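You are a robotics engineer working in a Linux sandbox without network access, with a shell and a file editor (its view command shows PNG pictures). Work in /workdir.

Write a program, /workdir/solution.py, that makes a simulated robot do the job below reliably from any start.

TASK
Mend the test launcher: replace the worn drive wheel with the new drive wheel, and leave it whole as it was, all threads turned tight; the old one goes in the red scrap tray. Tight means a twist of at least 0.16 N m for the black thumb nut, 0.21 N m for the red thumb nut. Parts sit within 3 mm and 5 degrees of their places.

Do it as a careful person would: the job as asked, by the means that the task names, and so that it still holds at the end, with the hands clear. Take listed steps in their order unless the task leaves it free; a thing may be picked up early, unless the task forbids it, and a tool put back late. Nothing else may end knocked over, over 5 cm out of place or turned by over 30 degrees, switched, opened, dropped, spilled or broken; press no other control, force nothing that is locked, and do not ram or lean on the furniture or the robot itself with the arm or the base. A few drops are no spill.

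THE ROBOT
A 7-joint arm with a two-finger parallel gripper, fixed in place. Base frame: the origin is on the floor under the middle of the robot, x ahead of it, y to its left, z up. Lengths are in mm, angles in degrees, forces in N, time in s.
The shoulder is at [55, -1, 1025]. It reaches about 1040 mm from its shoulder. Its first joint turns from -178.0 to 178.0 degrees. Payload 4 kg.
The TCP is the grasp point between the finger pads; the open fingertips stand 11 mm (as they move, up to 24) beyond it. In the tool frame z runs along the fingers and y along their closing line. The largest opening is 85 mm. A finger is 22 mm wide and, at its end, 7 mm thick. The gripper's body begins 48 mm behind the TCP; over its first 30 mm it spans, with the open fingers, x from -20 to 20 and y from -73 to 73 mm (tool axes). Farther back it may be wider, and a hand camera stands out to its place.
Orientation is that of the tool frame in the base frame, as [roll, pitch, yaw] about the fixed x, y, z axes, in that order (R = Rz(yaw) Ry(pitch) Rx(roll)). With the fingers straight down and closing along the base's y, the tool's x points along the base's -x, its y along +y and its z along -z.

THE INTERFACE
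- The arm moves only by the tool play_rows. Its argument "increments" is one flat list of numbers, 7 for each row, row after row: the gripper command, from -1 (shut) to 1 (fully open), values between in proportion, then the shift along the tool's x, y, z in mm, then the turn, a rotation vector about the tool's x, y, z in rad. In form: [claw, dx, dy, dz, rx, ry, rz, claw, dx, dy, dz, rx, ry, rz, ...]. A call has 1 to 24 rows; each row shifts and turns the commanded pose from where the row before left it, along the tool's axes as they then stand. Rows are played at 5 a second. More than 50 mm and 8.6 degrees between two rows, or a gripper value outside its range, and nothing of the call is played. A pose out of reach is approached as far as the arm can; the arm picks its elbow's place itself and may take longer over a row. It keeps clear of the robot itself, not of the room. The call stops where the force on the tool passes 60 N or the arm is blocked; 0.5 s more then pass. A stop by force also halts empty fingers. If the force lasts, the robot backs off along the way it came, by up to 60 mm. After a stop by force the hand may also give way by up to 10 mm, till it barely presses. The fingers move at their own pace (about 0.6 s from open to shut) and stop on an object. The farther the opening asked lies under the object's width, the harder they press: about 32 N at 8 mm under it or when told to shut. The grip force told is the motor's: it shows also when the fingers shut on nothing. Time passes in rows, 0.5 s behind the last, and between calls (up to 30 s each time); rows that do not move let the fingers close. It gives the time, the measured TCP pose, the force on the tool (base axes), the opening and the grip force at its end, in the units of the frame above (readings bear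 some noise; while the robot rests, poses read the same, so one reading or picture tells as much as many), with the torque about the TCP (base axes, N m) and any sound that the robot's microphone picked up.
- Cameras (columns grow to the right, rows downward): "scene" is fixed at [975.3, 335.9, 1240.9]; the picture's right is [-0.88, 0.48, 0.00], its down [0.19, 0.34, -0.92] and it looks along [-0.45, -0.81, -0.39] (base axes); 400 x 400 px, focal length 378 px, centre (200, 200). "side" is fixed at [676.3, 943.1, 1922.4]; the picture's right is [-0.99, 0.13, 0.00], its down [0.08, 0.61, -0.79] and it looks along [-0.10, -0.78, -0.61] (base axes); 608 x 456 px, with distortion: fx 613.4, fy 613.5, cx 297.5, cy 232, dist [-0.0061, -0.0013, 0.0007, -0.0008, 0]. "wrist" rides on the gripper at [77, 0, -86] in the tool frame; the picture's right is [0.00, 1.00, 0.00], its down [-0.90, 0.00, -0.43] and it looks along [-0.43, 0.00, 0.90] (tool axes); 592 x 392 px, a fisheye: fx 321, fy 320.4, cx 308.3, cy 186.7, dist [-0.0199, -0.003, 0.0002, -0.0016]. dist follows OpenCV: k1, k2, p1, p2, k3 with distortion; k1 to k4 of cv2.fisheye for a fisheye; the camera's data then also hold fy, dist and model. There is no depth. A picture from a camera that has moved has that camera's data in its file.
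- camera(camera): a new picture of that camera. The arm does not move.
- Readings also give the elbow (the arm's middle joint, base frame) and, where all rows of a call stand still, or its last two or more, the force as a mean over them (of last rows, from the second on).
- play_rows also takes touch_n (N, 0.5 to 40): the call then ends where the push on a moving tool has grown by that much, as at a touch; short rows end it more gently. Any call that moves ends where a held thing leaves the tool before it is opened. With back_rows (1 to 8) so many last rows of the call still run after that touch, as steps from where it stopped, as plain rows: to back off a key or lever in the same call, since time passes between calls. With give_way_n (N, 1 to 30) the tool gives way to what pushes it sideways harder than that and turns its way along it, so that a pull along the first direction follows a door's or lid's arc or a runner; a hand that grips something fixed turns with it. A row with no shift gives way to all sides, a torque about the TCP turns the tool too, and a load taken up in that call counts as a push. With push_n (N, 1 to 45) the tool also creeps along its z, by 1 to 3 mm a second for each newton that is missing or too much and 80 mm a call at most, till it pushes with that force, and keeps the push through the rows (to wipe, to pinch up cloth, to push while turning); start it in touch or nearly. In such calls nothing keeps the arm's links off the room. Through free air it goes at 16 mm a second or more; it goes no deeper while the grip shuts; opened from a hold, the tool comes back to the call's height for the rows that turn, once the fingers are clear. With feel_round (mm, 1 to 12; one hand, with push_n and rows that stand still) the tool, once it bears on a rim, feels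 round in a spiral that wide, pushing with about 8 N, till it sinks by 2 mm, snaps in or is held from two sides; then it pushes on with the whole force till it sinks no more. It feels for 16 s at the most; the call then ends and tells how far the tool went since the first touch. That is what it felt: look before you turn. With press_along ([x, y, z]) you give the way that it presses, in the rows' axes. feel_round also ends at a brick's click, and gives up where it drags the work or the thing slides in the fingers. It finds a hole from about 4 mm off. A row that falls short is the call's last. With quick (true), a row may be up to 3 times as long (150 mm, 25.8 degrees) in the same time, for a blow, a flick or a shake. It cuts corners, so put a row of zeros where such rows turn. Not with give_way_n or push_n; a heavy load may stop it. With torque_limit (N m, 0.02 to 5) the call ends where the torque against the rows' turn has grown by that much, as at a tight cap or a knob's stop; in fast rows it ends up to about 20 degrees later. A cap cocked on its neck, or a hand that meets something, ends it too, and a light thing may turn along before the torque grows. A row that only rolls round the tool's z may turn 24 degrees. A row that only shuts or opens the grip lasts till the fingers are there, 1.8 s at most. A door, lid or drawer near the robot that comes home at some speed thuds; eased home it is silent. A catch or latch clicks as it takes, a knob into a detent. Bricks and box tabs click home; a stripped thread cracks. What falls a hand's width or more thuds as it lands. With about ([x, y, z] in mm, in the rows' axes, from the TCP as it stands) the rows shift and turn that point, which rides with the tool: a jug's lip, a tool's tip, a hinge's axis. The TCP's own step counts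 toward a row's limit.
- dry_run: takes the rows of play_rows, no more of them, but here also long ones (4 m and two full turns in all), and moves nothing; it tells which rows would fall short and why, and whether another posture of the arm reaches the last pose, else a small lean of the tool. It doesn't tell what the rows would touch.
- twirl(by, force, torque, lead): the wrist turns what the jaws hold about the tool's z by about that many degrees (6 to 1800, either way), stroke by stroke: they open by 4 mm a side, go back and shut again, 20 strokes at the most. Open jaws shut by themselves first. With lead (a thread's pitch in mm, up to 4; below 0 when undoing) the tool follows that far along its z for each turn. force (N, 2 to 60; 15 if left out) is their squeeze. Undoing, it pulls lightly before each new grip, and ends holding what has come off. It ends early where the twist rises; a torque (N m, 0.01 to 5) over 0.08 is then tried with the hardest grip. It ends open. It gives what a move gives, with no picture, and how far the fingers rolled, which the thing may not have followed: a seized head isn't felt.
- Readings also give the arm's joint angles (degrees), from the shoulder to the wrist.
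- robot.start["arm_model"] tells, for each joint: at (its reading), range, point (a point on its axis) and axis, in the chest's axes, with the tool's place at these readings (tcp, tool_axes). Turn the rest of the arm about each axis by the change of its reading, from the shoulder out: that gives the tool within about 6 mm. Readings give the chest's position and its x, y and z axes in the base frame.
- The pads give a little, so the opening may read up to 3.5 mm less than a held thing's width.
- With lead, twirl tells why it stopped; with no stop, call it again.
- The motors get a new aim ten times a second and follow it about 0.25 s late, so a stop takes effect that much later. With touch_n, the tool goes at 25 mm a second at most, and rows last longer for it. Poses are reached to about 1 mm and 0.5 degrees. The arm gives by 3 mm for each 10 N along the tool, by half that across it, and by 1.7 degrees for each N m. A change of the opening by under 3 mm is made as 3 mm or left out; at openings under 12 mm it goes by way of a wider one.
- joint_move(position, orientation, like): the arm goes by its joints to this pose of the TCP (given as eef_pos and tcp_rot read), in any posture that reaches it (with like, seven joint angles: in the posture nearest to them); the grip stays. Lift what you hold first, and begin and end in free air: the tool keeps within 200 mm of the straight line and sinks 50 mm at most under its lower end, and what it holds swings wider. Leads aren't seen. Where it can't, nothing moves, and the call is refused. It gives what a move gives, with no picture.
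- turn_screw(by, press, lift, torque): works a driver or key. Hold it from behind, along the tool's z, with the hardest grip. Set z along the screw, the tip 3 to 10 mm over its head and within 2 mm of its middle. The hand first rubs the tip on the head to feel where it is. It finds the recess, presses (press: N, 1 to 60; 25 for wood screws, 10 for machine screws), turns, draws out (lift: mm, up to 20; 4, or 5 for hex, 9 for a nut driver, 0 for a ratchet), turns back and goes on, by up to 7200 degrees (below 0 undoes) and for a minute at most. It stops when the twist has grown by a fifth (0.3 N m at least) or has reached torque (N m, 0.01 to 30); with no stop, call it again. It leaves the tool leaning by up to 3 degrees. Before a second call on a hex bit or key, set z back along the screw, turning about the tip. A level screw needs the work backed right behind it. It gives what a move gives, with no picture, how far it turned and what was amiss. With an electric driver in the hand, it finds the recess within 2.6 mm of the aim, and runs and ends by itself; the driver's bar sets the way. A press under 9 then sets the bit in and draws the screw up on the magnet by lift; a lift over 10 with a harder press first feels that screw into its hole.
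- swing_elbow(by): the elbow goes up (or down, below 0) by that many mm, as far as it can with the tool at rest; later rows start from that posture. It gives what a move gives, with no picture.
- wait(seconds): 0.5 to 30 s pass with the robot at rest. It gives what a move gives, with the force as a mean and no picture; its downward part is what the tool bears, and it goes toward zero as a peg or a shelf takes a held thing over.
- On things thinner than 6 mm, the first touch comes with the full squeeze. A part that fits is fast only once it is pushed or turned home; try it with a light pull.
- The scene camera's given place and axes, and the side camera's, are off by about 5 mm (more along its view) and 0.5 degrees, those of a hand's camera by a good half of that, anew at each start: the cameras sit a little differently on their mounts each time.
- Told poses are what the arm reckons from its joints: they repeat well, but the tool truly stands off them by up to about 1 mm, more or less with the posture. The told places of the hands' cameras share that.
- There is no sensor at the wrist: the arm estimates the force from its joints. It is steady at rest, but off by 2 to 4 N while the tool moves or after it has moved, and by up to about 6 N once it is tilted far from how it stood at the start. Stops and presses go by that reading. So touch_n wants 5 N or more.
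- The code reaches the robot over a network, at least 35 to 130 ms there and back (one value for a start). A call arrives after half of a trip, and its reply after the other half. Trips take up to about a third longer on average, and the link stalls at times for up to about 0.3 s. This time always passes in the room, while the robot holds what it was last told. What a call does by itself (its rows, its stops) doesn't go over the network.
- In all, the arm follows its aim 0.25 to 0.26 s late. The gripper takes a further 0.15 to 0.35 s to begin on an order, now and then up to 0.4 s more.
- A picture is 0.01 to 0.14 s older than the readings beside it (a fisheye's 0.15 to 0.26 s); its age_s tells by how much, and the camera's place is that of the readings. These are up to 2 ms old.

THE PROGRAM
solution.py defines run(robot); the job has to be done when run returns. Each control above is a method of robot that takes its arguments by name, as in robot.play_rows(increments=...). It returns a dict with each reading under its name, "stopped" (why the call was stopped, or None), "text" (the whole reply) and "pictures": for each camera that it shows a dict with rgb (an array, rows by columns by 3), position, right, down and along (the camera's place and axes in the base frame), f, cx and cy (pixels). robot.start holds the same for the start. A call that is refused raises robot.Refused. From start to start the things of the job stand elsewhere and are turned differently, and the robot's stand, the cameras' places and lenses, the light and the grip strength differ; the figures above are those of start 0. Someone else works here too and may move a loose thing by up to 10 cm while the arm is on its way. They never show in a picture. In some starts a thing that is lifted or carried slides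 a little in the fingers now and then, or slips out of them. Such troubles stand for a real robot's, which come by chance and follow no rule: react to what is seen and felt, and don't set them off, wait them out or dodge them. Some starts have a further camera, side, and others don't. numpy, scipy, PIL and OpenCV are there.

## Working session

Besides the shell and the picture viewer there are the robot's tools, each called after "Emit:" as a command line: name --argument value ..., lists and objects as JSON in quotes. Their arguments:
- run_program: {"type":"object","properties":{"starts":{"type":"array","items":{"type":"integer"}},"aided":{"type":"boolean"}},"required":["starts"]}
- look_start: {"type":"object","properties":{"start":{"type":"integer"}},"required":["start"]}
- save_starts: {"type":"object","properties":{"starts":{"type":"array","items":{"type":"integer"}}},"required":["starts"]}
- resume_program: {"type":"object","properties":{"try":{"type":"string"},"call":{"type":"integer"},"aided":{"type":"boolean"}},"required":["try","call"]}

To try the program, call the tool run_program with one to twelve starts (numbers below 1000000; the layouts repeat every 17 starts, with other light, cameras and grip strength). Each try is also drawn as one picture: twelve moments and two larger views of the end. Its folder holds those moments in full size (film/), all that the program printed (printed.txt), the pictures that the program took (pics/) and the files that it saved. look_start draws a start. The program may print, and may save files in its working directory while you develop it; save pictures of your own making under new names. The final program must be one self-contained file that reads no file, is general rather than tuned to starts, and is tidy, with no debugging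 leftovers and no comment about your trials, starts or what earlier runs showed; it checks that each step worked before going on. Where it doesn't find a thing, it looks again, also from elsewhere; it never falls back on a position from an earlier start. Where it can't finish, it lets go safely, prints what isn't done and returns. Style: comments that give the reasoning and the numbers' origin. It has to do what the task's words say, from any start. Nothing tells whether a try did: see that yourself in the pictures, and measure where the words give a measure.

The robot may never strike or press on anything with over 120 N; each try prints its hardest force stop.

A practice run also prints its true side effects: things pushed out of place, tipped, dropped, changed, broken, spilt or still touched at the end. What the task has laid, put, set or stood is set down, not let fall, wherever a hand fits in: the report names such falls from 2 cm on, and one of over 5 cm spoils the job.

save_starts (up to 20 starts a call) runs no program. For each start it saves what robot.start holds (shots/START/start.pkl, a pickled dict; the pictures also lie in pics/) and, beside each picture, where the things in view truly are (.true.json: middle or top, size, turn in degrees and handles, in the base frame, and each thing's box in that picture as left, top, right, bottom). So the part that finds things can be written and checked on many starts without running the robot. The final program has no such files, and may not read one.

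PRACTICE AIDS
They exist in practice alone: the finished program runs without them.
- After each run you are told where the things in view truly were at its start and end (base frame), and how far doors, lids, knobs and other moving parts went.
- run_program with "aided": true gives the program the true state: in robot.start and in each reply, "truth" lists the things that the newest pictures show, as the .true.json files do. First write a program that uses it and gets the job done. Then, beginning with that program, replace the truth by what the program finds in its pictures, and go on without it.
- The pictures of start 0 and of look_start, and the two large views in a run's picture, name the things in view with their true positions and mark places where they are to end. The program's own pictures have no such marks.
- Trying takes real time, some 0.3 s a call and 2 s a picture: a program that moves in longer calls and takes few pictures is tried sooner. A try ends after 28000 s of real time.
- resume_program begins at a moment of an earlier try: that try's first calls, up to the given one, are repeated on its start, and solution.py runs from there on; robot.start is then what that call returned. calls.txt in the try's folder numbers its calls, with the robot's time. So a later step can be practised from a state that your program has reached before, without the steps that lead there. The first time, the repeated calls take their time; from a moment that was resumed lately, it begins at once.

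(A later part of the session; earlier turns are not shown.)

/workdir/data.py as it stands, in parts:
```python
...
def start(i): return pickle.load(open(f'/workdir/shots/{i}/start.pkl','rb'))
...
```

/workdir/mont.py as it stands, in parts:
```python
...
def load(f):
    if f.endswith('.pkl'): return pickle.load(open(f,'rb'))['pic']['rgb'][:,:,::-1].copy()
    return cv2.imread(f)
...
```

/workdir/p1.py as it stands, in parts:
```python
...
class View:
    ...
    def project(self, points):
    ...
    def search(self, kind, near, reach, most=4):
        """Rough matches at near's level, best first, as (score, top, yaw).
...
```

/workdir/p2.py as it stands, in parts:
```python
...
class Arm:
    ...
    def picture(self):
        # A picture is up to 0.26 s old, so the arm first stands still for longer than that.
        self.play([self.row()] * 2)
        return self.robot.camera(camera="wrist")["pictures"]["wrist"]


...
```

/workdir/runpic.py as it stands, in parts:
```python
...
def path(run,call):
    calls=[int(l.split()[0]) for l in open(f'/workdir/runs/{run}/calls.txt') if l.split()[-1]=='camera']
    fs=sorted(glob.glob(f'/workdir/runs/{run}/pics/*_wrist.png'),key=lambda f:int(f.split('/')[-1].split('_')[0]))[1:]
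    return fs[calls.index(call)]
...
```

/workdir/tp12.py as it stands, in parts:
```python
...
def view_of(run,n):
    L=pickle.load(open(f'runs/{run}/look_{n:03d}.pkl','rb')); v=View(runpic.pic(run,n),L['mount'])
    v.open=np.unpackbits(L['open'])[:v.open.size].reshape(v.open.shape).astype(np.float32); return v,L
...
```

```bash
cd /workdir && cat e2.py; cat tp4.py tp12.py tp5.py runpic.py
```

```text
def swivel(arm):
    w = arm.tcp - WRIST_BACK * arm.axes[:, 2] - SHOULDER; w /= np.linalg.norm(w)
    e = np.array(arm.reading['elbow']) - SHOULDER; side = np.cross(UP, w); side /= np.linalg.norm(side)
    return round(float(np.degrees(np.arctan2(e @ side, e @ np.cross(w, side)))))
def _run(robot):
    job = Job(robot); arm = job.arm
    job.find_launcher()
    p = np.array([382., -382., 930.]); b = bearing(p)
    for size, rows in ((190, 8), (190, 16), (142, 6), (142, 12), (95, 4), (95, 8)):
        arm.move(p, b, 0.0); t = arm.reading['time_s']; s0 = swivel(arm); arm.reading = robot.swing_elbow(by=200); out = [s0, swivel(arm), round(arm.reading['time_s'] - t, 1), '|']
        arm.move(p, b - size / 2, 0.0); out.append(swivel(arm)); t = arm.reading['time_s']
        for k in range(3):
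            for way in (-1, 1):
                arm.play([arm.row(turn=(0, 0, way * np.radians(size) / rows))] * rows); out.append(swivel(arm))
        print(size, rows, out, 's per half', round((arm.reading['time_s'] - t) / 6, 2))
    arm.move(p, b, 0.0); arm.reading = robot.swing_elbow(by=200)
    job.withdraw()
from tp import *
import runpic,os
def view_of(run,n):
    L=pickle.load(open(f'runs/{run}/look_{n:03d}.pkl','rb')); v=View(runpic.pic(run,n),L['mount'])
    v.open=np.unpackbits(L['open'])[:v.open.size].reshape(v.open.shape).astype(np.float32); return v,L
if __name__=='__main__':
    M=pickle.load(open('v/mounts.pkl','rb'))
    T={k:[] for k in 'RBW'}; F={k:[] for k in 'RBW'}
    K={'R':RED_NUT,'B':BLACK_NUT,'W':WHEEL}
    def do(v,things,tag):
        for k,kind in K.items():
            near=at_level(v.origin,740+kind.height)
            for _,top,yaw in v.search(kind,near,1.3*(v.origin[2]-near[2])):
                s=v.fit(kind,top,yaw,8.); g=v.ground('green',kind,s)
                true=any(apart(t,s.top)<5 and t[2]<770 and n.startswith({'R':'red','B':'black','W':'new'}[k]) for n,t,y in things)
                (T if true else F)[k].append((round(float(s.edges),2),round(float(s.colour),2),round(float(g),2),bool(s.sure),tag))
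    for i in range(17):
        c,w,t,ty=things(i)
        for n in ('s0','s1','s2'): do(wv(shot(i,n)['pic'],mount=M[i]),[('new',w,0)],f'{i}{n}')
    for f in sorted(glob.glob('runs/01[34]*/look_*.pkl')):
        run=f.split('/')[1]; n=int(f[-7:-4])
        if n<45 or (run=='014_start7' and 300<n<540) or (run=='014_start4' and n>215): continue
        v,L=view_of(run,n); do(v,L['things'],f'{run[9:]}:{n}')
    for k in K:
        print(k,'true',len(T[k]),'weakest',sorted(T[k],key=lambda x:x[0]+x[1]/2)[:7],'\n  least green',sorted(T[k],key=lambda x:x[2])[:4])
        print(k,'false',len(F[k]),sorted([x for x in F[k] if x[3]],key=lambda x:-x[2])[:10])
import sys; sys.argv=sys.argv[:1]
exec(open('p1.py').read()+open('p2.py').read())
import pickle,runpic,re
def view_of(run,n):
    L=pickle.load(open(f'runs/{run}/look_{n:03d}.pkl','rb')); v=View(runpic.pic(run,n),L['mount'])
    v.open=np.unpackbits(L['open'])[:v.open.size].reshape(v.open.shape).astype(np.float32); return v,L
class R: start={'eef_pos':[100,-300,1100],'tcp_rot':[180,0,180]}
def job_of(L):
    j=Job(R); j.place_launcher(L['middle'],L['yaw']); return j
def draw(im,v,pts,col,s):
    for p in v.project(pts): cv2.circle(im,(int((p[0]+.5)*s),int((p[1]+.5)*s)),1,col,-1)
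if __name__=='__main__':
    ims=[]
    for run,n,box in (('015_start4',120,(130,130,430,392)),('015_start109',88,(150,130,450,392))):
        v,L=view_of(run,n); j=job_of(L); s=3
        im=cv2.resize((255*(v.picture['rgb']/255)**0.6).astype(np.uint8),None,fx=s,fy=s,interpolation=cv2.INTER_CUBIC)
        for p in j.frame[:2]: draw(im,v,p.top+p.kind.face.outline()[0]@turned(p.yaw).T,(255,255,0),s)
        ims.append(im[box[1]*s:box[3]*s,box[0]*s:box[2]*s])
    top=np.hstack(ims); ims=[]
    v,L=view_of('015_start110',179); 
    a=cv2.resize((255*(v.picture['rgb']/255)**0.6).astype(np.uint8)[120:270,200:500],None,fx=3,fy=3,interpolation=cv2.INTER_CUBIC)
    b=cv2.resize((np.dstack([v.colours['black'],v.colours['green'],v.colours['blue']])*255).astype(np.uint8)[120:270,200:500],None,fx=3,fy=3,interpolation=0)
    cv2.imwrite('v/m.png',np.vstack([top,np.hstack([a,b])])[:,:,::-1])
    t=np.array([453,-323,809.4]); print(v.search(BLACK_NUT,t,30), v.fit(BLACK_NUT,t)); print(v.search(BLACK_NUT,at_level(v.origin,809.4),400))
    print([tuple(int(x) for x in c) for c in v.sample(v.picture['rgb'],np.array([[t+[9,0,0],t+[-9,0,0],t+[0,9,0],t+[20,20,-15],t+[-20,-20,-15],t+[18,-18,-15]]]))[0]])
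from tp4 import *
import re,sys
def crops(items,out='v/m.png',cols=6):
    ims=[]
    for run,n in items:
        v,L=view_of(run,n)
        for l in open(f'runs/{run}/log.txt'):
            m=re.search(r'## fit %d (\w+) (\w+) \S+ from \[(.*?)\] d \[(.*?)\]'%n,l)
            if m: break
        top=np.array(m[3].split(),float)+np.array(m[4].split(),float)
        c=v.project(top).astype(int)
        im=np.pad(v.picture['rgb'],((80,80),(80,80),(0,0)))[c[1]+10:c[1]+150,c[0]+10:c[0]+150]
        im=cv2.resize(im,None,fx=2,fy=2,interpolation=cv2.INTER_CUBIC)
        cv2.putText(im,f'{run[9:]}:{n}',(3,14),0,0.5,(255,255,0),1)
        ims.append(im)
    while len(ims)%cols: ims.append(0*ims[0])
    cv2.imwrite(out,np.vstack([np.hstack(ims[i:i+cols]) for i in range(0,len(ims),cols)])[:,:,::-1])
if __name__=='__main__':
    items=[]
    for run in sorted(glob.glob('runs/01[34]_start*')):
        seen=set()
        for l in open(run+'/log.txt'):
            m=re.search(r'## fit (\d+) (put_on|reach_for) black .* e (\S+) c (\S+)',l)
            if m and m[2]==sys.argv[1] and float(m[3])>0.1 and m[2] not in seen:
                items.append((run[5:],int(m[1]))); seen.add(m[2]); print(items[-1],m[3],m[4])
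    crops(items,cols=5)
import glob,re,json,cv2,numpy as np,sys
def path(run,call):
    calls=[int(l.split()[0]) for l in open(f'/workdir/runs/{run}/calls.txt') if l.split()[-1]=='camera']
    fs=sorted(glob.glob(f'/workdir/runs/{run}/pics/*_wrist.png'),key=lambda f:int(f.split('/')[-1].split('_')[0]))[1:]
    return fs[calls.index(call)]
def pic(run,call):
    f=path(run,call); p=json.load(open(f[:-4]+'.json')); p['rgb']=cv2.imread(f)[:,:,::-1].copy(); return p
if __name__=='__main__':
    import mont,os
    if os.path.exists('v/m.png'): os.remove('v/m.png')
    a=sys.argv[1:]
    mont.mont([path(x.split(':')[0],int(c)) for x in a[2:] for c in x.split(':')[1].split(',')],'v/m.png',int(a[0]),float(a[1]))
```

```bash
cd /workdir && python3 runpic.py 3 1.0 015_start4:120,159 015_start109:88 015_start101:229,237 015_start110:179 && cat mont.py; grep -n -E ">>>" runs/015_start4/log.txt runs/015_start109/log.txt runs/015_start101/log.txt runs/015_start110/log.txt | head -60
```

```text
import sys,pickle,cv2,numpy as np
def load(f):
    if f.endswith('.pkl'): return pickle.load(open(f,'rb'))['pic']['rgb'][:,:,::-1].copy()
    return cv2.imread(f)
def mont(fs,out,cols=2,scale=1.5,crop=None):
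    ims=[]
    for f in fs:
        im=load(f)
        if crop: im=im[crop[1]:crop[3],crop[0]:crop[2]]
        im=cv2.resize(im,None,fx=scale,fy=scale,interpolation=cv2.INTER_CUBIC)
        cv2.putText(im,'/'.join(f.split('/')[-3:])[-40:],(5,15),0,0.5,(0,255,255),1); ims.append(im)
    H=max(i.shape[0] for i in ims); W=max(i.shape[1] for i in ims)
    ims=[np.pad(i,((0,H-i.shape[0]),(0,W-i.shape[1]),(0,0))) for i in ims]
    while len(ims)%cols: ims.append(ims[0]*0)
    cv2.imwrite(out,np.vstack([np.hstack(ims[r:r+cols]) for r in range(0,len(ims),cols)]))
if __name__=='__main__':
    import os
    if os.path.exists('v/m.png'): os.remove('v/m.png')
    crop=None; a=sys.argv[1:]
    if a[0].startswith('crop='): crop=[int(x) for x in a[0][5:].split(',')]; a=a[1:]
    mont(a[2:],'v/m.png',int(a[0]),float(a[1]),crop)
runs/015_start4/log.txt:1:>>> Step: find the launcher, the new wheel and the tray.
runs/015_start4/log.txt:56:>>> Step: take off the red nuts and the guard.
runs/015_start4/log.txt:120:>>> Trying again: stopped in row 3: the held thing left the tool; the commanded pose is now the measured one.
runs/015_start4/log.txt:208:>>> Trying again: stopped in row 7: the force on the tool changed by as much as was asked; the commanded pose now lies on the row's line, as far along as the tool got.
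runs/015_start4/log.txt:253:>>> Step: take the worn wheel off and put it in the tray.
runs/015_start4/log.txt:321:>>> Step: fit the new wheel and tighten the black nuts.
runs/015_start4/log.txt:444:>>> Step: fit the guard and tighten the red nuts.
runs/015_start4/log.txt:551:>>> Trying again: the red nut has shifted in the fingers.
runs/015_start4/log.txt:631:>>> Done: the new wheel is in, the launcher is whole and tight, the worn wheel is in the tray.
runs/015_start109/log.txt:1:>>> Step: find the launcher, the new wheel and the tray.
runs/015_start109/log.txt:52:>>> Step: take off the red nuts and the guard.
runs/015_start109/log.txt:84:>>> Trying again: stopped in row 12: the held thing left the tool; the commanded pose is now the measured one.
runs/015_start109/log.txt:112:>>> Trying again: stopped in row 7: the force on the tool changed by as much as was asked; the commanded pose now lies on the row's line, as far along as the tool got.
runs/015_start109/log.txt:127:>>> Trying again: the jaws did not shut on the red nut.
runs/015_start109/log.txt:228:>>> Step: take the worn wheel off and put it in the tray.
runs/015_start109/log.txt:296:>>> Step: fit the new wheel and tighten the black nuts.
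runs/015_start109/log.txt:439:>>> Step: fit the guard and tighten the red nuts.
runs/015_start109/log.txt:514:>>> Trying again: the red nut has shifted in the fingers.
runs/015_start109/log.txt:541:>>> Trying again: stopped in row 4: the held thing left the tool; the commanded pose is now the measured one.
runs/015_start109/log.txt:707:>>> Done: the new wheel is in, the launcher is whole and tight, the worn wheel is in the tray.
runs/015_start101/log.txt:1:>>> Step: find the launcher, the new wheel and the tray.
runs/015_start101/log.txt:56:>>> Step: take off the red nuts and the guard.
runs/015_start101/log.txt:154:>>> Step: take the worn wheel off and put it in the tray.
runs/015_start101/log.txt:225:>>> Step: fit the new wheel and tighten the black nuts.
runs/015_start101/log.txt:244:>>> Trying again: stopped in row 4: the held thing left the tool; the commanded pose is now the measured one.
runs/015_start101/log.txt:317:>>> Trying again: the new wheel is not to be seen.
runs/015_start101/log.txt:354:>>> Trying again: the new wheel is not to be seen.
runs/015_start101/log.txt:497:>>> Trying again: the new wheel is not to be seen.
runs/015_start101/log.txt:553:>>> Trying again: the new wheel is not to be seen.
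runs/015_start101/log.txt:590:>>> Trying again: the new wheel is not to be seen.
runs/015_start101/log.txt:720:>>> Trying again: the new wheel is not to be seen.
runs/015_start101/log.txt:832:>>> Trying again: the new wheel is not to be seen.
runs/015_start101/log.txt:833:>>> Not done: fit the new wheel and tighten the black nuts, and all that follows it (it kept going wrong).
runs/015_start110/log.txt:1:>>> Step: find the launcher, the new wheel and the tray.
runs/015_start110/log.txt:52:>>> Step: take off the red nuts and the guard.
runs/015_start110/log.txt:148:>>> Step: take the worn wheel off and put it in the tray.
runs/015_start110/log.txt:181:>>> Trying again: stopped in row 1: the held thing left the tool; the commanded pose is now the measured one.
runs/015_start110/log.txt:238:>>> Trying again: the jaws did not shut on the black nut.
runs/015_start110/log.txt:295:>>> Trying again: the jaws did not shut on the black nut.
runs/015_start110/log.txt:358:>>> Trying again: the jaws did not shut on the black nut.
runs/015_start110/log.txt:423:>>> Trying again: the jaws did not shut on the black nut.
runs/015_start110/log.txt:480:>>> Trying again: the jaws did not shut on the black nut.
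runs/015_start110/log.txt:541:>>> Trying again: the jaws did not shut on the black nut.
runs/015_start110/log.txt:599:>>> Trying again: the jaws did not shut on the black nut.
runs/015_start110/log.txt:600:>>> Not done: take the worn wheel off and put it in the tray, and all that follows it (it kept going wrong).
```

View /workdir/v/m.png

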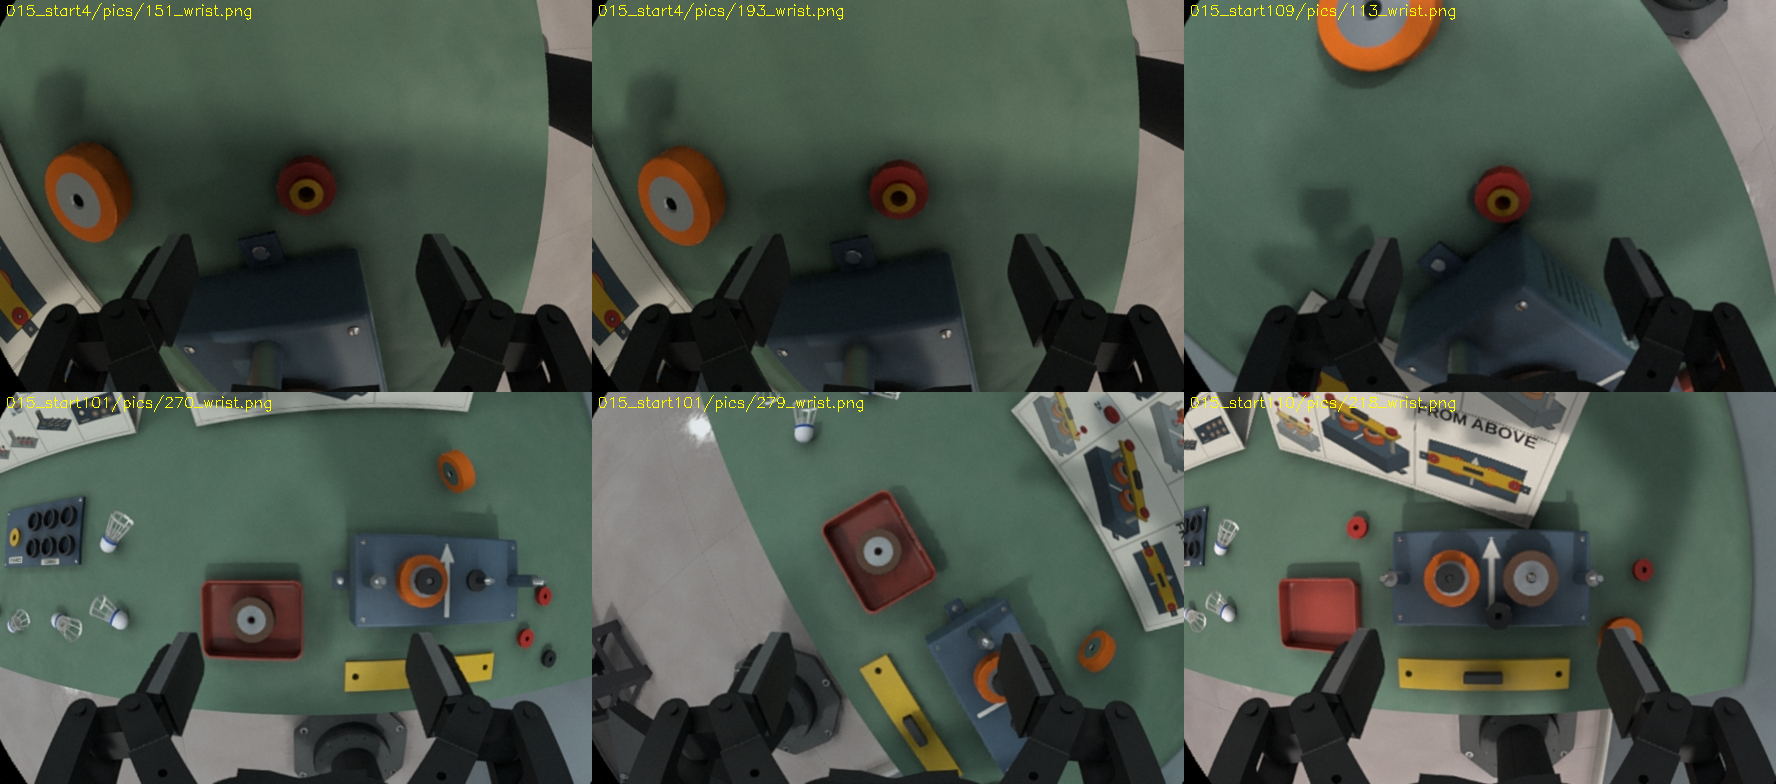

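```bash
cd /workdir && python3 -c "
import pickle,numpy as np
s=pickle.load(open('shots/0/start.pkl','rb')); m=s['arm_model']
print(m.keys() if isinstance(m,dict) else type(m))
for k,v in m.items():
    if isinstance(v,list) and isinstance(v[0],dict):
        for j in v: print(j)
    else: print(k,v)
"; head -c 1500 shots/0/*wrist*.true.json 2>/dev/null || ls shots/0; ls runs | tr '\n' ' '; sed -n 1,12p runs/019_start108/log.txt | cut -c1-260
```

```text
dict_keys(['at', 'range', 'point', 'axis', 'slides', 'tcp', 'tool_axes'])
at [-83.63, 7.03, 0.12, 87.72, -0.03, 85.3, -96.27]
range [[-175.0, 175.0], [-126.0, 126.0], [-175.0, 175.0], [2.0, 145.0], [-175.0, 175.0], [-117.0, 117.0], [-175.0, 175.0]]
point [[60.0, 0.0, -128.4], [54.7, -0.6, 0.0], [51.2, -26.9, 208.8], [60.4, -51.8, 417.6], [89.3, -257.6, 400.3], [101.0, -362.5, 391.5], [101.2, -362.3, 224.1]]
axis [[0.0, 0.0, 1.0], [0.9938, 0.111, 0.0], [-0.0136, 0.1217, -0.9925], [0.994, 0.109, -0.0003], [-0.1086, 0.9906, 0.0829], [0.9941, 0.1089, 0.0003], [-0.0002, -0.001, 1.0]]
slides [False, False, False, False, False, False, False]
tcp [101.3, -362.2, 82.0]
tool_axes [[-1.0, 0.0003, -0.0002], [0.0003, 1.0, 0.001], [0.0002, 0.001, -1.0]]
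pics
start.pkl
002_start1 003_start1 004_start1 005_start1 006_start1 007_start1 008_start0 008_start2 008_start3 008_start4 008_start5 008_start6 008_start7 008_start8 009_start1 009_start10 009_start11 009_start12 009_start13 009_start14 009_start15 009_start16 009_start9 010_start1 011_start1 012_start0 012_start1 012_start14 012_start9 013_start0 013_start1 013_start14 013_start9 014_start0 014_start10 014_start11 014_start12 014_start16 014_start2 014_start3 014_start4 014_start5 014_start6 014_start7 014_start8 015_start101 015_start102 015_start103 015_start104 015_start105 015_start106 015_start107 015_start108 015_start109 015_start110 015_start111 015_start4 016_start108 017_start108 018_start108 019_start108 1 t9 _run>find_launcher>swing_to joint_move {'position': [392.7109108891143, -222.0438014792032, 1110.0]} p [392.4, -222.2, 1110.1] r [-180, -40, -34] F [-1, 0, -2] T -0.07 el [2, 91, 1432] j [-60, -15, -19, 120, -16, 35, 17] op 85.1  
2 t10 _run>find_launcher>look 2  p [392.5, -222.3, 1110.1] r [-180, -40, -34] F [-1, 0, -2] T -0.07 el [2, 91, 1432] j [-60, -14, -19, 119, -16, 35, 17] op 85.1  
3 camera _run>find_launcher>look
   ## fit 3 find_launcher yellow 228 from [ 449.12 -310.34  866.  ] d [ 2.67  0.31 -8.63] dyaw 2.84 e 0.62 c 0.94
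4 t14 _run 8  p [382.0, -382.9, 930.7] r [180, 0, -50] F [0, -1, 1] T 0.09 el [164, -204, 1378] j [-62, 33, -19, 85, 12, 64, -10] op 85.1  
5 t15 _run swing_elbow {'by': 200} p [380.9, -382.7, 930.6] r [180, 0, -50] F [1, -1, 1] T 0.08 el [197, -173, 1383] j [-50, 32, 0, 86, 1, 63, 0] op 85.1  
6 t18 _run 13  p [381.1, -382.9, 930.6] r [180, 0, -145] F [0, 1, 0] T 0.11 el [245, -135, 1378] j [-35, 33, 24, 86, -14, 64, -83] op 85.1  
7 t22 _run 8  p [381.2, -383.1, 931.7] r [180, 0, 46] F [0, -1, -2] T -0.03 el [74, -332, 1283] j [-86, 53, -75, 84, 51, 82, 55] op 85.1  
8 t24 _run 8  p [382.0, -382.5, 930.8] r [180, 0, -145] F [0, -1, 0] T -0.01 el [347, -80, 1322] j [-14, 44, 66, 87, -40, 75, -62] op 85.1  
9 t28 _run 8  p [381.1, -382.0, 930.4] r [180, 0, 45] F [0, 1, -2] T 0.15 el [75, -332, 1283] j [-86, 53, -75, 84, 52, 82, 55] op 85.1  
10 t32 _run 8  p [381.0, -382.7, 931.0] r [-180, 0, -145] F [0, 1, -2] T 0.11 el [346, -80, 1323] j [-14, 44, 66, 87, -41, 75, -61] op 85.1  
11 t35 _run 8  p [380.8, -382.7, 930.7] r [180, 0, 45] F [-1, 0, -2] T 0.12 el [74, -332, 1283] j [-86, 53, -74, 84, 52, 81, 55] op 85.1  
```

```bash
cd /workdir && cat tp.py tp8.py tp14.py | cut -c1-220; ls runs/015_start101 | head -20; tail -30 runs/015_start101/printed.txt | cut -c1-300
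```

```text
from p1 import *
from data import *
import time,sys
def tip(w): return np.sqrt(57.5**2-(w/2-5.5)**2)-33
def boxes(w):
    d=tip(w)-11; h=w/2
    out=[]
    for s in (1,-1):
        for x,yz in ((11,[(h,11+d),(h+7,11+d),(h+13,-24+d),(h,-27+d)]),(14,[(h+2,-24+d),(h+14,-22+d),(h+32,-36+d),(h+32,-46+d),(h+2,-42+d)]),(20,[(h+1,-30+d),(h+14,-30+d),(20,-77),(6,-77)]),(12,[(h+19,-40+d),(h+32,-36+d)
            out.append(np.array([(k*x,s*y,z) for k in (1,-1) for y,z in yz]))
    out.append(np.array(list(itertools.product((-33,33),(-40,40),(-100,-72)))))
    return out
C=np.array([[0,1,0],[-0.9,0,-0.43],[-0.43,0,0.9]]).T; C/=np.linalg.norm(C,axis=0)
def wv(pic,w=85,mount=np.zeros(6)):
    v=View(pic); R=v.axes@C.T; p=v.origin-R@[77,0,-86]; v.remount(mount); v.R=R; v.p=p
    v.open=v.behind([p+B@R.T for B in boxes(w)])
    return v
NAMES='c00 c01 c02 c10 c11 c12 s0 s1 s2'.split()
def calib(i):
    c,w,t,ty=things(i); obs=[]; q=[]
    for n in NAMES:
            v=wv(shot(i,n)['pic'])
            for m in (0,1):
                t=c+U*(200*m-100)+UP*871
                if apart(t,v.origin)>0.8*(v.origin[2]-871): continue
                s=v.fit(RED_NUT,t,span=10)
                if s.sure: obs.append((v,m,v.project(s.top)))
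                q.append((round(s.edges,2),round(s.colour,2)))
    def res(x):
        r=[]
        for v,m,px in obs:
            v.remount(x[:6]); r+=list((v.project([*x[6+2*m:8+2*m],871])-px)/0.5)
        return np.r_[r,x[:3]/3,x[3:6]/0.005]
    x0=np.r_[np.zeros(6),(c-U*100)[:2],(c+U*100)[:2]]
    f=least_squares(res,x0,loss='soft_l1',x_scale=[1,1,1,.003,.003,.003,1,1,1,1])
    return f.x,x0,f.fun,obs,q
if __name__=='__main__':
    np.set_printoptions(precision=2,suppress=True,linewidth=200)
    M={}
    for i in range(17):
        t0=time.time(); x,x0,fun,obs,q=calib(i); M[i]=x[:6]
        print(i,len(obs),'mount',x[:3],np.degrees(x[3:6]),'err',x[6:]-x0[6:],'sep %.1f'%np.hypot(*(x[6:8]-x[8:])),'rms px %.2f max %.2f'%(np.sqrt(np.mean(fun[:-6]**2))/2,np.abs(fun[:-6]).max()/2),np.min(q,0),'%.1fs'%(tim
    pickle.dump(M,open('v/mounts.pkl','wb'))
# close looks: scores at the true place, and the best scores from wrong places
from tp5 import *
K={('black','29.6'):BLACK_NUT,('red','29.6'):RED_NUT,('orange','58'):WHEEL,('brown','58'):WORN_WHEEL,('yellow','228'):GUARD,('red','130'):TRAY}
T={};F={};D={}
rng=np.random.default_rng(0)
for run in sorted(glob.glob('runs/01[34]_start*')):
    cnt=0
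    for l in open(run+'/log.txt'):
        m=re.search(r'## fit (\d+) (reach_for|put_on|scrap) (\w+) (\S+) from \[(.*?)\] d \[(.*?)\].* e (\S+) c (\S+)',l)
        if not m or float(m[7])<0.1 or m[3]=='yellow' or m[4]=='130': continue
        kind=K[m[3],m[4]]; key=(m[2],m[3])
        v,L=view_of(run[5:],int(m[1])); top=np.array(m[5].split(),float); old=top+np.array(m[6].split(),float)
        s=v.fit(kind,top,0,span=6 if m[2]=='put_on' else 8,depth=6*(m[2]=='scrap'))
        tag=run[14:]+':'+m[1]
        T.setdefault(key,[]).append((round(float(s.edges),2),round(float(s.colour),2),tag)); D.setdefault(key,[]).append(apart(s.top,old))
        if m[2]=='reach_for':
          for k in range(2):
            w=old+turned(rng.uniform(0,360))[:,0]*rng.uniform(12,25)
            s=v.fit(kind,w,0,span=8)
            if apart(s.top,old)>3: F.setdefault(key,[]).append((round(float(s.edges),2),round(float(s.colour),2),round(float(apart(s.top,old)))))
for k in T:
    print(k,len(T[k]),'move %.2f %.2f'%(np.median(D[k]),max(D[k])),'low e',sorted(T[k])[:4],'low c',sorted(T[k],key=lambda x:x[1])[:2])
    if k in F: print('    false',sorted(F[k],key=lambda x:-x[0]-x[1]/2)[:5])
from tp12 import *
import glob
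out={}
for run in sorted(glob.glob('runs/01[45]_start*')):
    for f in sorted(glob.glob(run+'/look_*.pkl'))[10:]:
        n=int(f[-7:-4]); v,L=view_of(run[5:],n)
        rgb=cv2.GaussianBlur(v.picture['rgb'].astype(np.float32)/255,(0,0),0.7)
        g=v.colours['green']>0
        if g.mean()<0.03: print(run,n,'little green'); continue
        med=np.median(rgb[g],0); b=rgb*np.float32([0.81,1,0.865])/med
        th=L['things']; guard_on=any(a=='guard' and t[2]>850 for a,t,y in th)
        def ring(tag,t,rs):
            if apart(t,v.origin)>1.0*(v.origin[2]-t[2]): return
            pts=np.array([t+r*turned(a)[:,0] for r in rs for a in range(0,360,20)])[None]
            if v.sample(v.open,pts).mean()<0.95: return
            c=np.median(v.sample(b,pts)[0],0); out.setdefault(tag,[]).append((c.max(),(c.max()-c.min())/c.max(),(c[2]-c[0])/c.max(),run[14:]+':%d'%n))
        for a,t,y in th:
            if a=='black nut' and (t[2]<770 or not guard_on) and v.tint(BLACK_NUT,t)>0.4: ring('nut',t,(8,11))
            if a in('new wheel','worn wheel') and t[2]<775 and v.fit(WHEEL,t).edges>0.3: ring('hub',t,(11,15))
        if not guard_on:
            for u in (-80,80): ring('deck',L['middle']+turned(L['yaw'])@[u,-40*np.sign(((L['middle']-v.origin)@turned(L['yaw']))[1]),55],(4,8))
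for k,x in out.items():
    a=np.array([y[:3] for y in x]); print(k,len(x))
    for i,nm in enumerate(('value','sat','blue')): print('  ',nm,np.percentile(a[:,i],[0,2,10,50,90,98,100]).round(2))
calls.txt
film
film.png
log.txt
look_003.pkl
look_007.pkl
look_011.pkl
look_015.pkl
look_024.pkl
look_027.pkl
look_031.pkl
look_034.pkl
look_038.pkl
look_041.pkl
look_072.pkl
look_111.pkl
look_119.pkl
look_133.pkl
look_141.pkl
look_173.pkl
Step: find the launcher, the new wheel and the tray.
Step: take off the red nuts and the guard.
Step: take the worn wheel off and put it in the tray.
Step: fit the new wheel and tighten the black nuts.
Trying again: stopped in row 4: the held thing left the tool; the commanded pose is now the measured one.
Trying again: the new wheel is not to be seen.
Trying again: the new wheel is not to be seen.
Trying again: the new wheel is not to be seen.
Trying again: the new wheel is not to be seen.
Trying again: the new wheel is not to be seen.
Trying again: the new wheel is not to be seen.
Trying again: the new wheel is not to be seen.
Not done: fit the new wheel and tighten the black nuts, and all that follows it (it kept going wrong).
```

```bash
cd /workdir && cp p1.py v/p1_015.py && cp p2.py v/p2_015.py && python3 -c "
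import pickle,numpy as np,glob
for f in sorted(glob.glob('shots/*/start.pkl')):
    s=pickle.load(open(f,'rb')); print(f.split('/')[1],s['chest position'],s['arm_model']['point'][0], end=' | ')
"; echo; ls shots/0/pics; python3 -c "
import json,glob
f=sorted(glob.glob('shots/0/pics/*side*true.json'))[0]; d=json.load(open(f))
for t in (d if isinstance(d,list) else d.get('things',d)): print(t)
" | cut -c1-250
python3 - <<'E'
import sys; sys.path.insert(0,'/workdir')
import os; os.chdir('/workdir')
exec(open('tp12.py').read().split("if __name__")[0])
import glob
# crops of upright / flipped nuts from close looks
ims=[]
for run,n in (('015_start4',120),('015_start109',88),('015_start101',141),('015_start102',None),('015_start103',None),('015_start104',None)):
    for l in open(f'runs/{run}/log.txt'):
        m=re.search(r'## fit (\d+) seize (red|black) \S+ from \[(.*?)\] d \[(.*?)\]',l)
        if m and (n is None or int(m[1])==n):
            v,L=view_of(run,int(m[1])); top=np.array(m[3].split(),float)+np.array(m[4].split(),float); c=v.project(top).astype(int)
            im=np.pad(v.picture['rgb'],((60,60),(60,60),(0,0)))[c[1]+10:c[1]+110,c[0]+10:c[0]+110]
            ims.append(cv2.resize((255*(im/255)**0.7).astype(np.uint8),None,fx=2.5,fy=2.5,interpolation=cv2.INTER_CUBIC))
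ims=ims[:12]
while len(ims)%6: ims.append(0*ims[0])
cv2.imwrite('v/m.png',np.vstack([np.hstack(ims[i:i+6]) for i in range(0,len(ims),6)])[:,:,::-1])
E
```

```text
0 [-0.2, 0.1, 1024.8] [60.0, 0.0, -128.4] | 1 [-0.0, -0.0, 1024.6] [60.0, 0.0, -128.4] | 10 [-0.1, 0.1, 1024.7] [60.0, 0.0, -128.4] | 11 [-0.1, 0.1, 1024.8] [60.0, 0.0, -128.4] | 12 [0.1, 0.1, 1024.8] [60.0, 0.0, -128.4] | 13 [-0.1, -0.2, 1024.8] [60.0, 0.0, -128.4] | 14 [-0.0, -0.1, 1024.7] [60.0, 0.0, -128.4] | 15 [-0.1, 0.0, 1024.8] [60.0, 0.0, -128.4] | 16 [-0.1, -0.0, 1024.8] [60.0, 0.0, -128.4] | 2 [0.1, -0.0, 1024.9] [60.0, 0.0, -128.4] | 3 [0.0, 0.0, 1024.7] [60.0, 0.0, -128.4] | 4 [0.0, 0.1, 1025.0] [60.0, 0.0, -128.4] | 5 [-0.1, -0.2, 1024.6] [60.0, 0.0, -128.4] | 6 [0.2, 0.0, 1024.8] [60.0, 0.0, -128.4] | 7 [-0.0, 0.1, 1024.7] [60.0, 0.0, -128.4] | 8 [-0.1, 0.0, 1024.9] [60.0, 0.0, -128.4] | 9 [0.0, 0.1, 1024.9] [60.0, 0.0, -128.4] | 
000_scene.json
000_scene.png
000_scene.true.json
000_side.json
000_side.png
000_side.true.json
000_wrist.json
000_wrist.png
000_wrist.true.json
{'name': 'wheel guard', 'centre': [594.0, -382.0, 860.0], 'size': [228.0, 42.0, 24.0], 'yaw': -135.0, 'tilt': 0, 'foot_top_z': [848.0, 872.0], 'box': [233, 225, 297, 270]}
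{'name': 'drive wheel', 'centre': [623.0, -353.0, 814.0], 'size': [58.0, 58.0, 22.0], 'yaw': -135.0, 'tilt': 0, 'foot_top_z': [803.0, 825.0], 'box': [247, 255, 268, 272]}
{'name': 'drive wheel', 'centre': [512.0, -620.0, 751.0], 'size': [58.0, 58.0, 22.0], 'yaw': 77.0, 'tilt': 0, 'foot_top_z': [740.0, 762.0], 'box': [277, 214, 295, 227]}
{'name': 'red thumb nut', 'centre': [665.0, -311.0, 863.0], 'size': [30.0, 30.0, 15.0], 'yaw': -135.0, 'tilt': 0, 'foot_top_z': [856.0, 871.0], 'box': [236, 254, 247, 265]}
{'name': 'black thumb nut', 'centre': [565.0, -411.0, 833.0], 'size': [30.0, 30.0, 15.0], 'yaw': -135.0, 'tilt': 0, 'foot_top_z': [825.0, 840.0]}
{'name': 'red thumb nut', 'centre': [523.0, -453.0, 863.0], 'size': [30.0, 30.0, 15.0], 'yaw': -135.0, 'tilt': 0, 'foot_top_z': [856.0, 871.0], 'box': [283, 220, 293, 229]}
{'name': 'worn drive wheel', 'centre': [565.0, -411.0, 814.0], 'size': [58.0, 58.0, 22.0], 'yaw': -135.0, 'tilt': 0, 'foot_top_z': [803.0, 825.0], 'box': [267, 241, 286, 258]}
{'name': 'red scrap tray', 'top': [717.0, -246.0, 745.0], 'size': [120.0, 90.0], 'yaw': 148.0}
```

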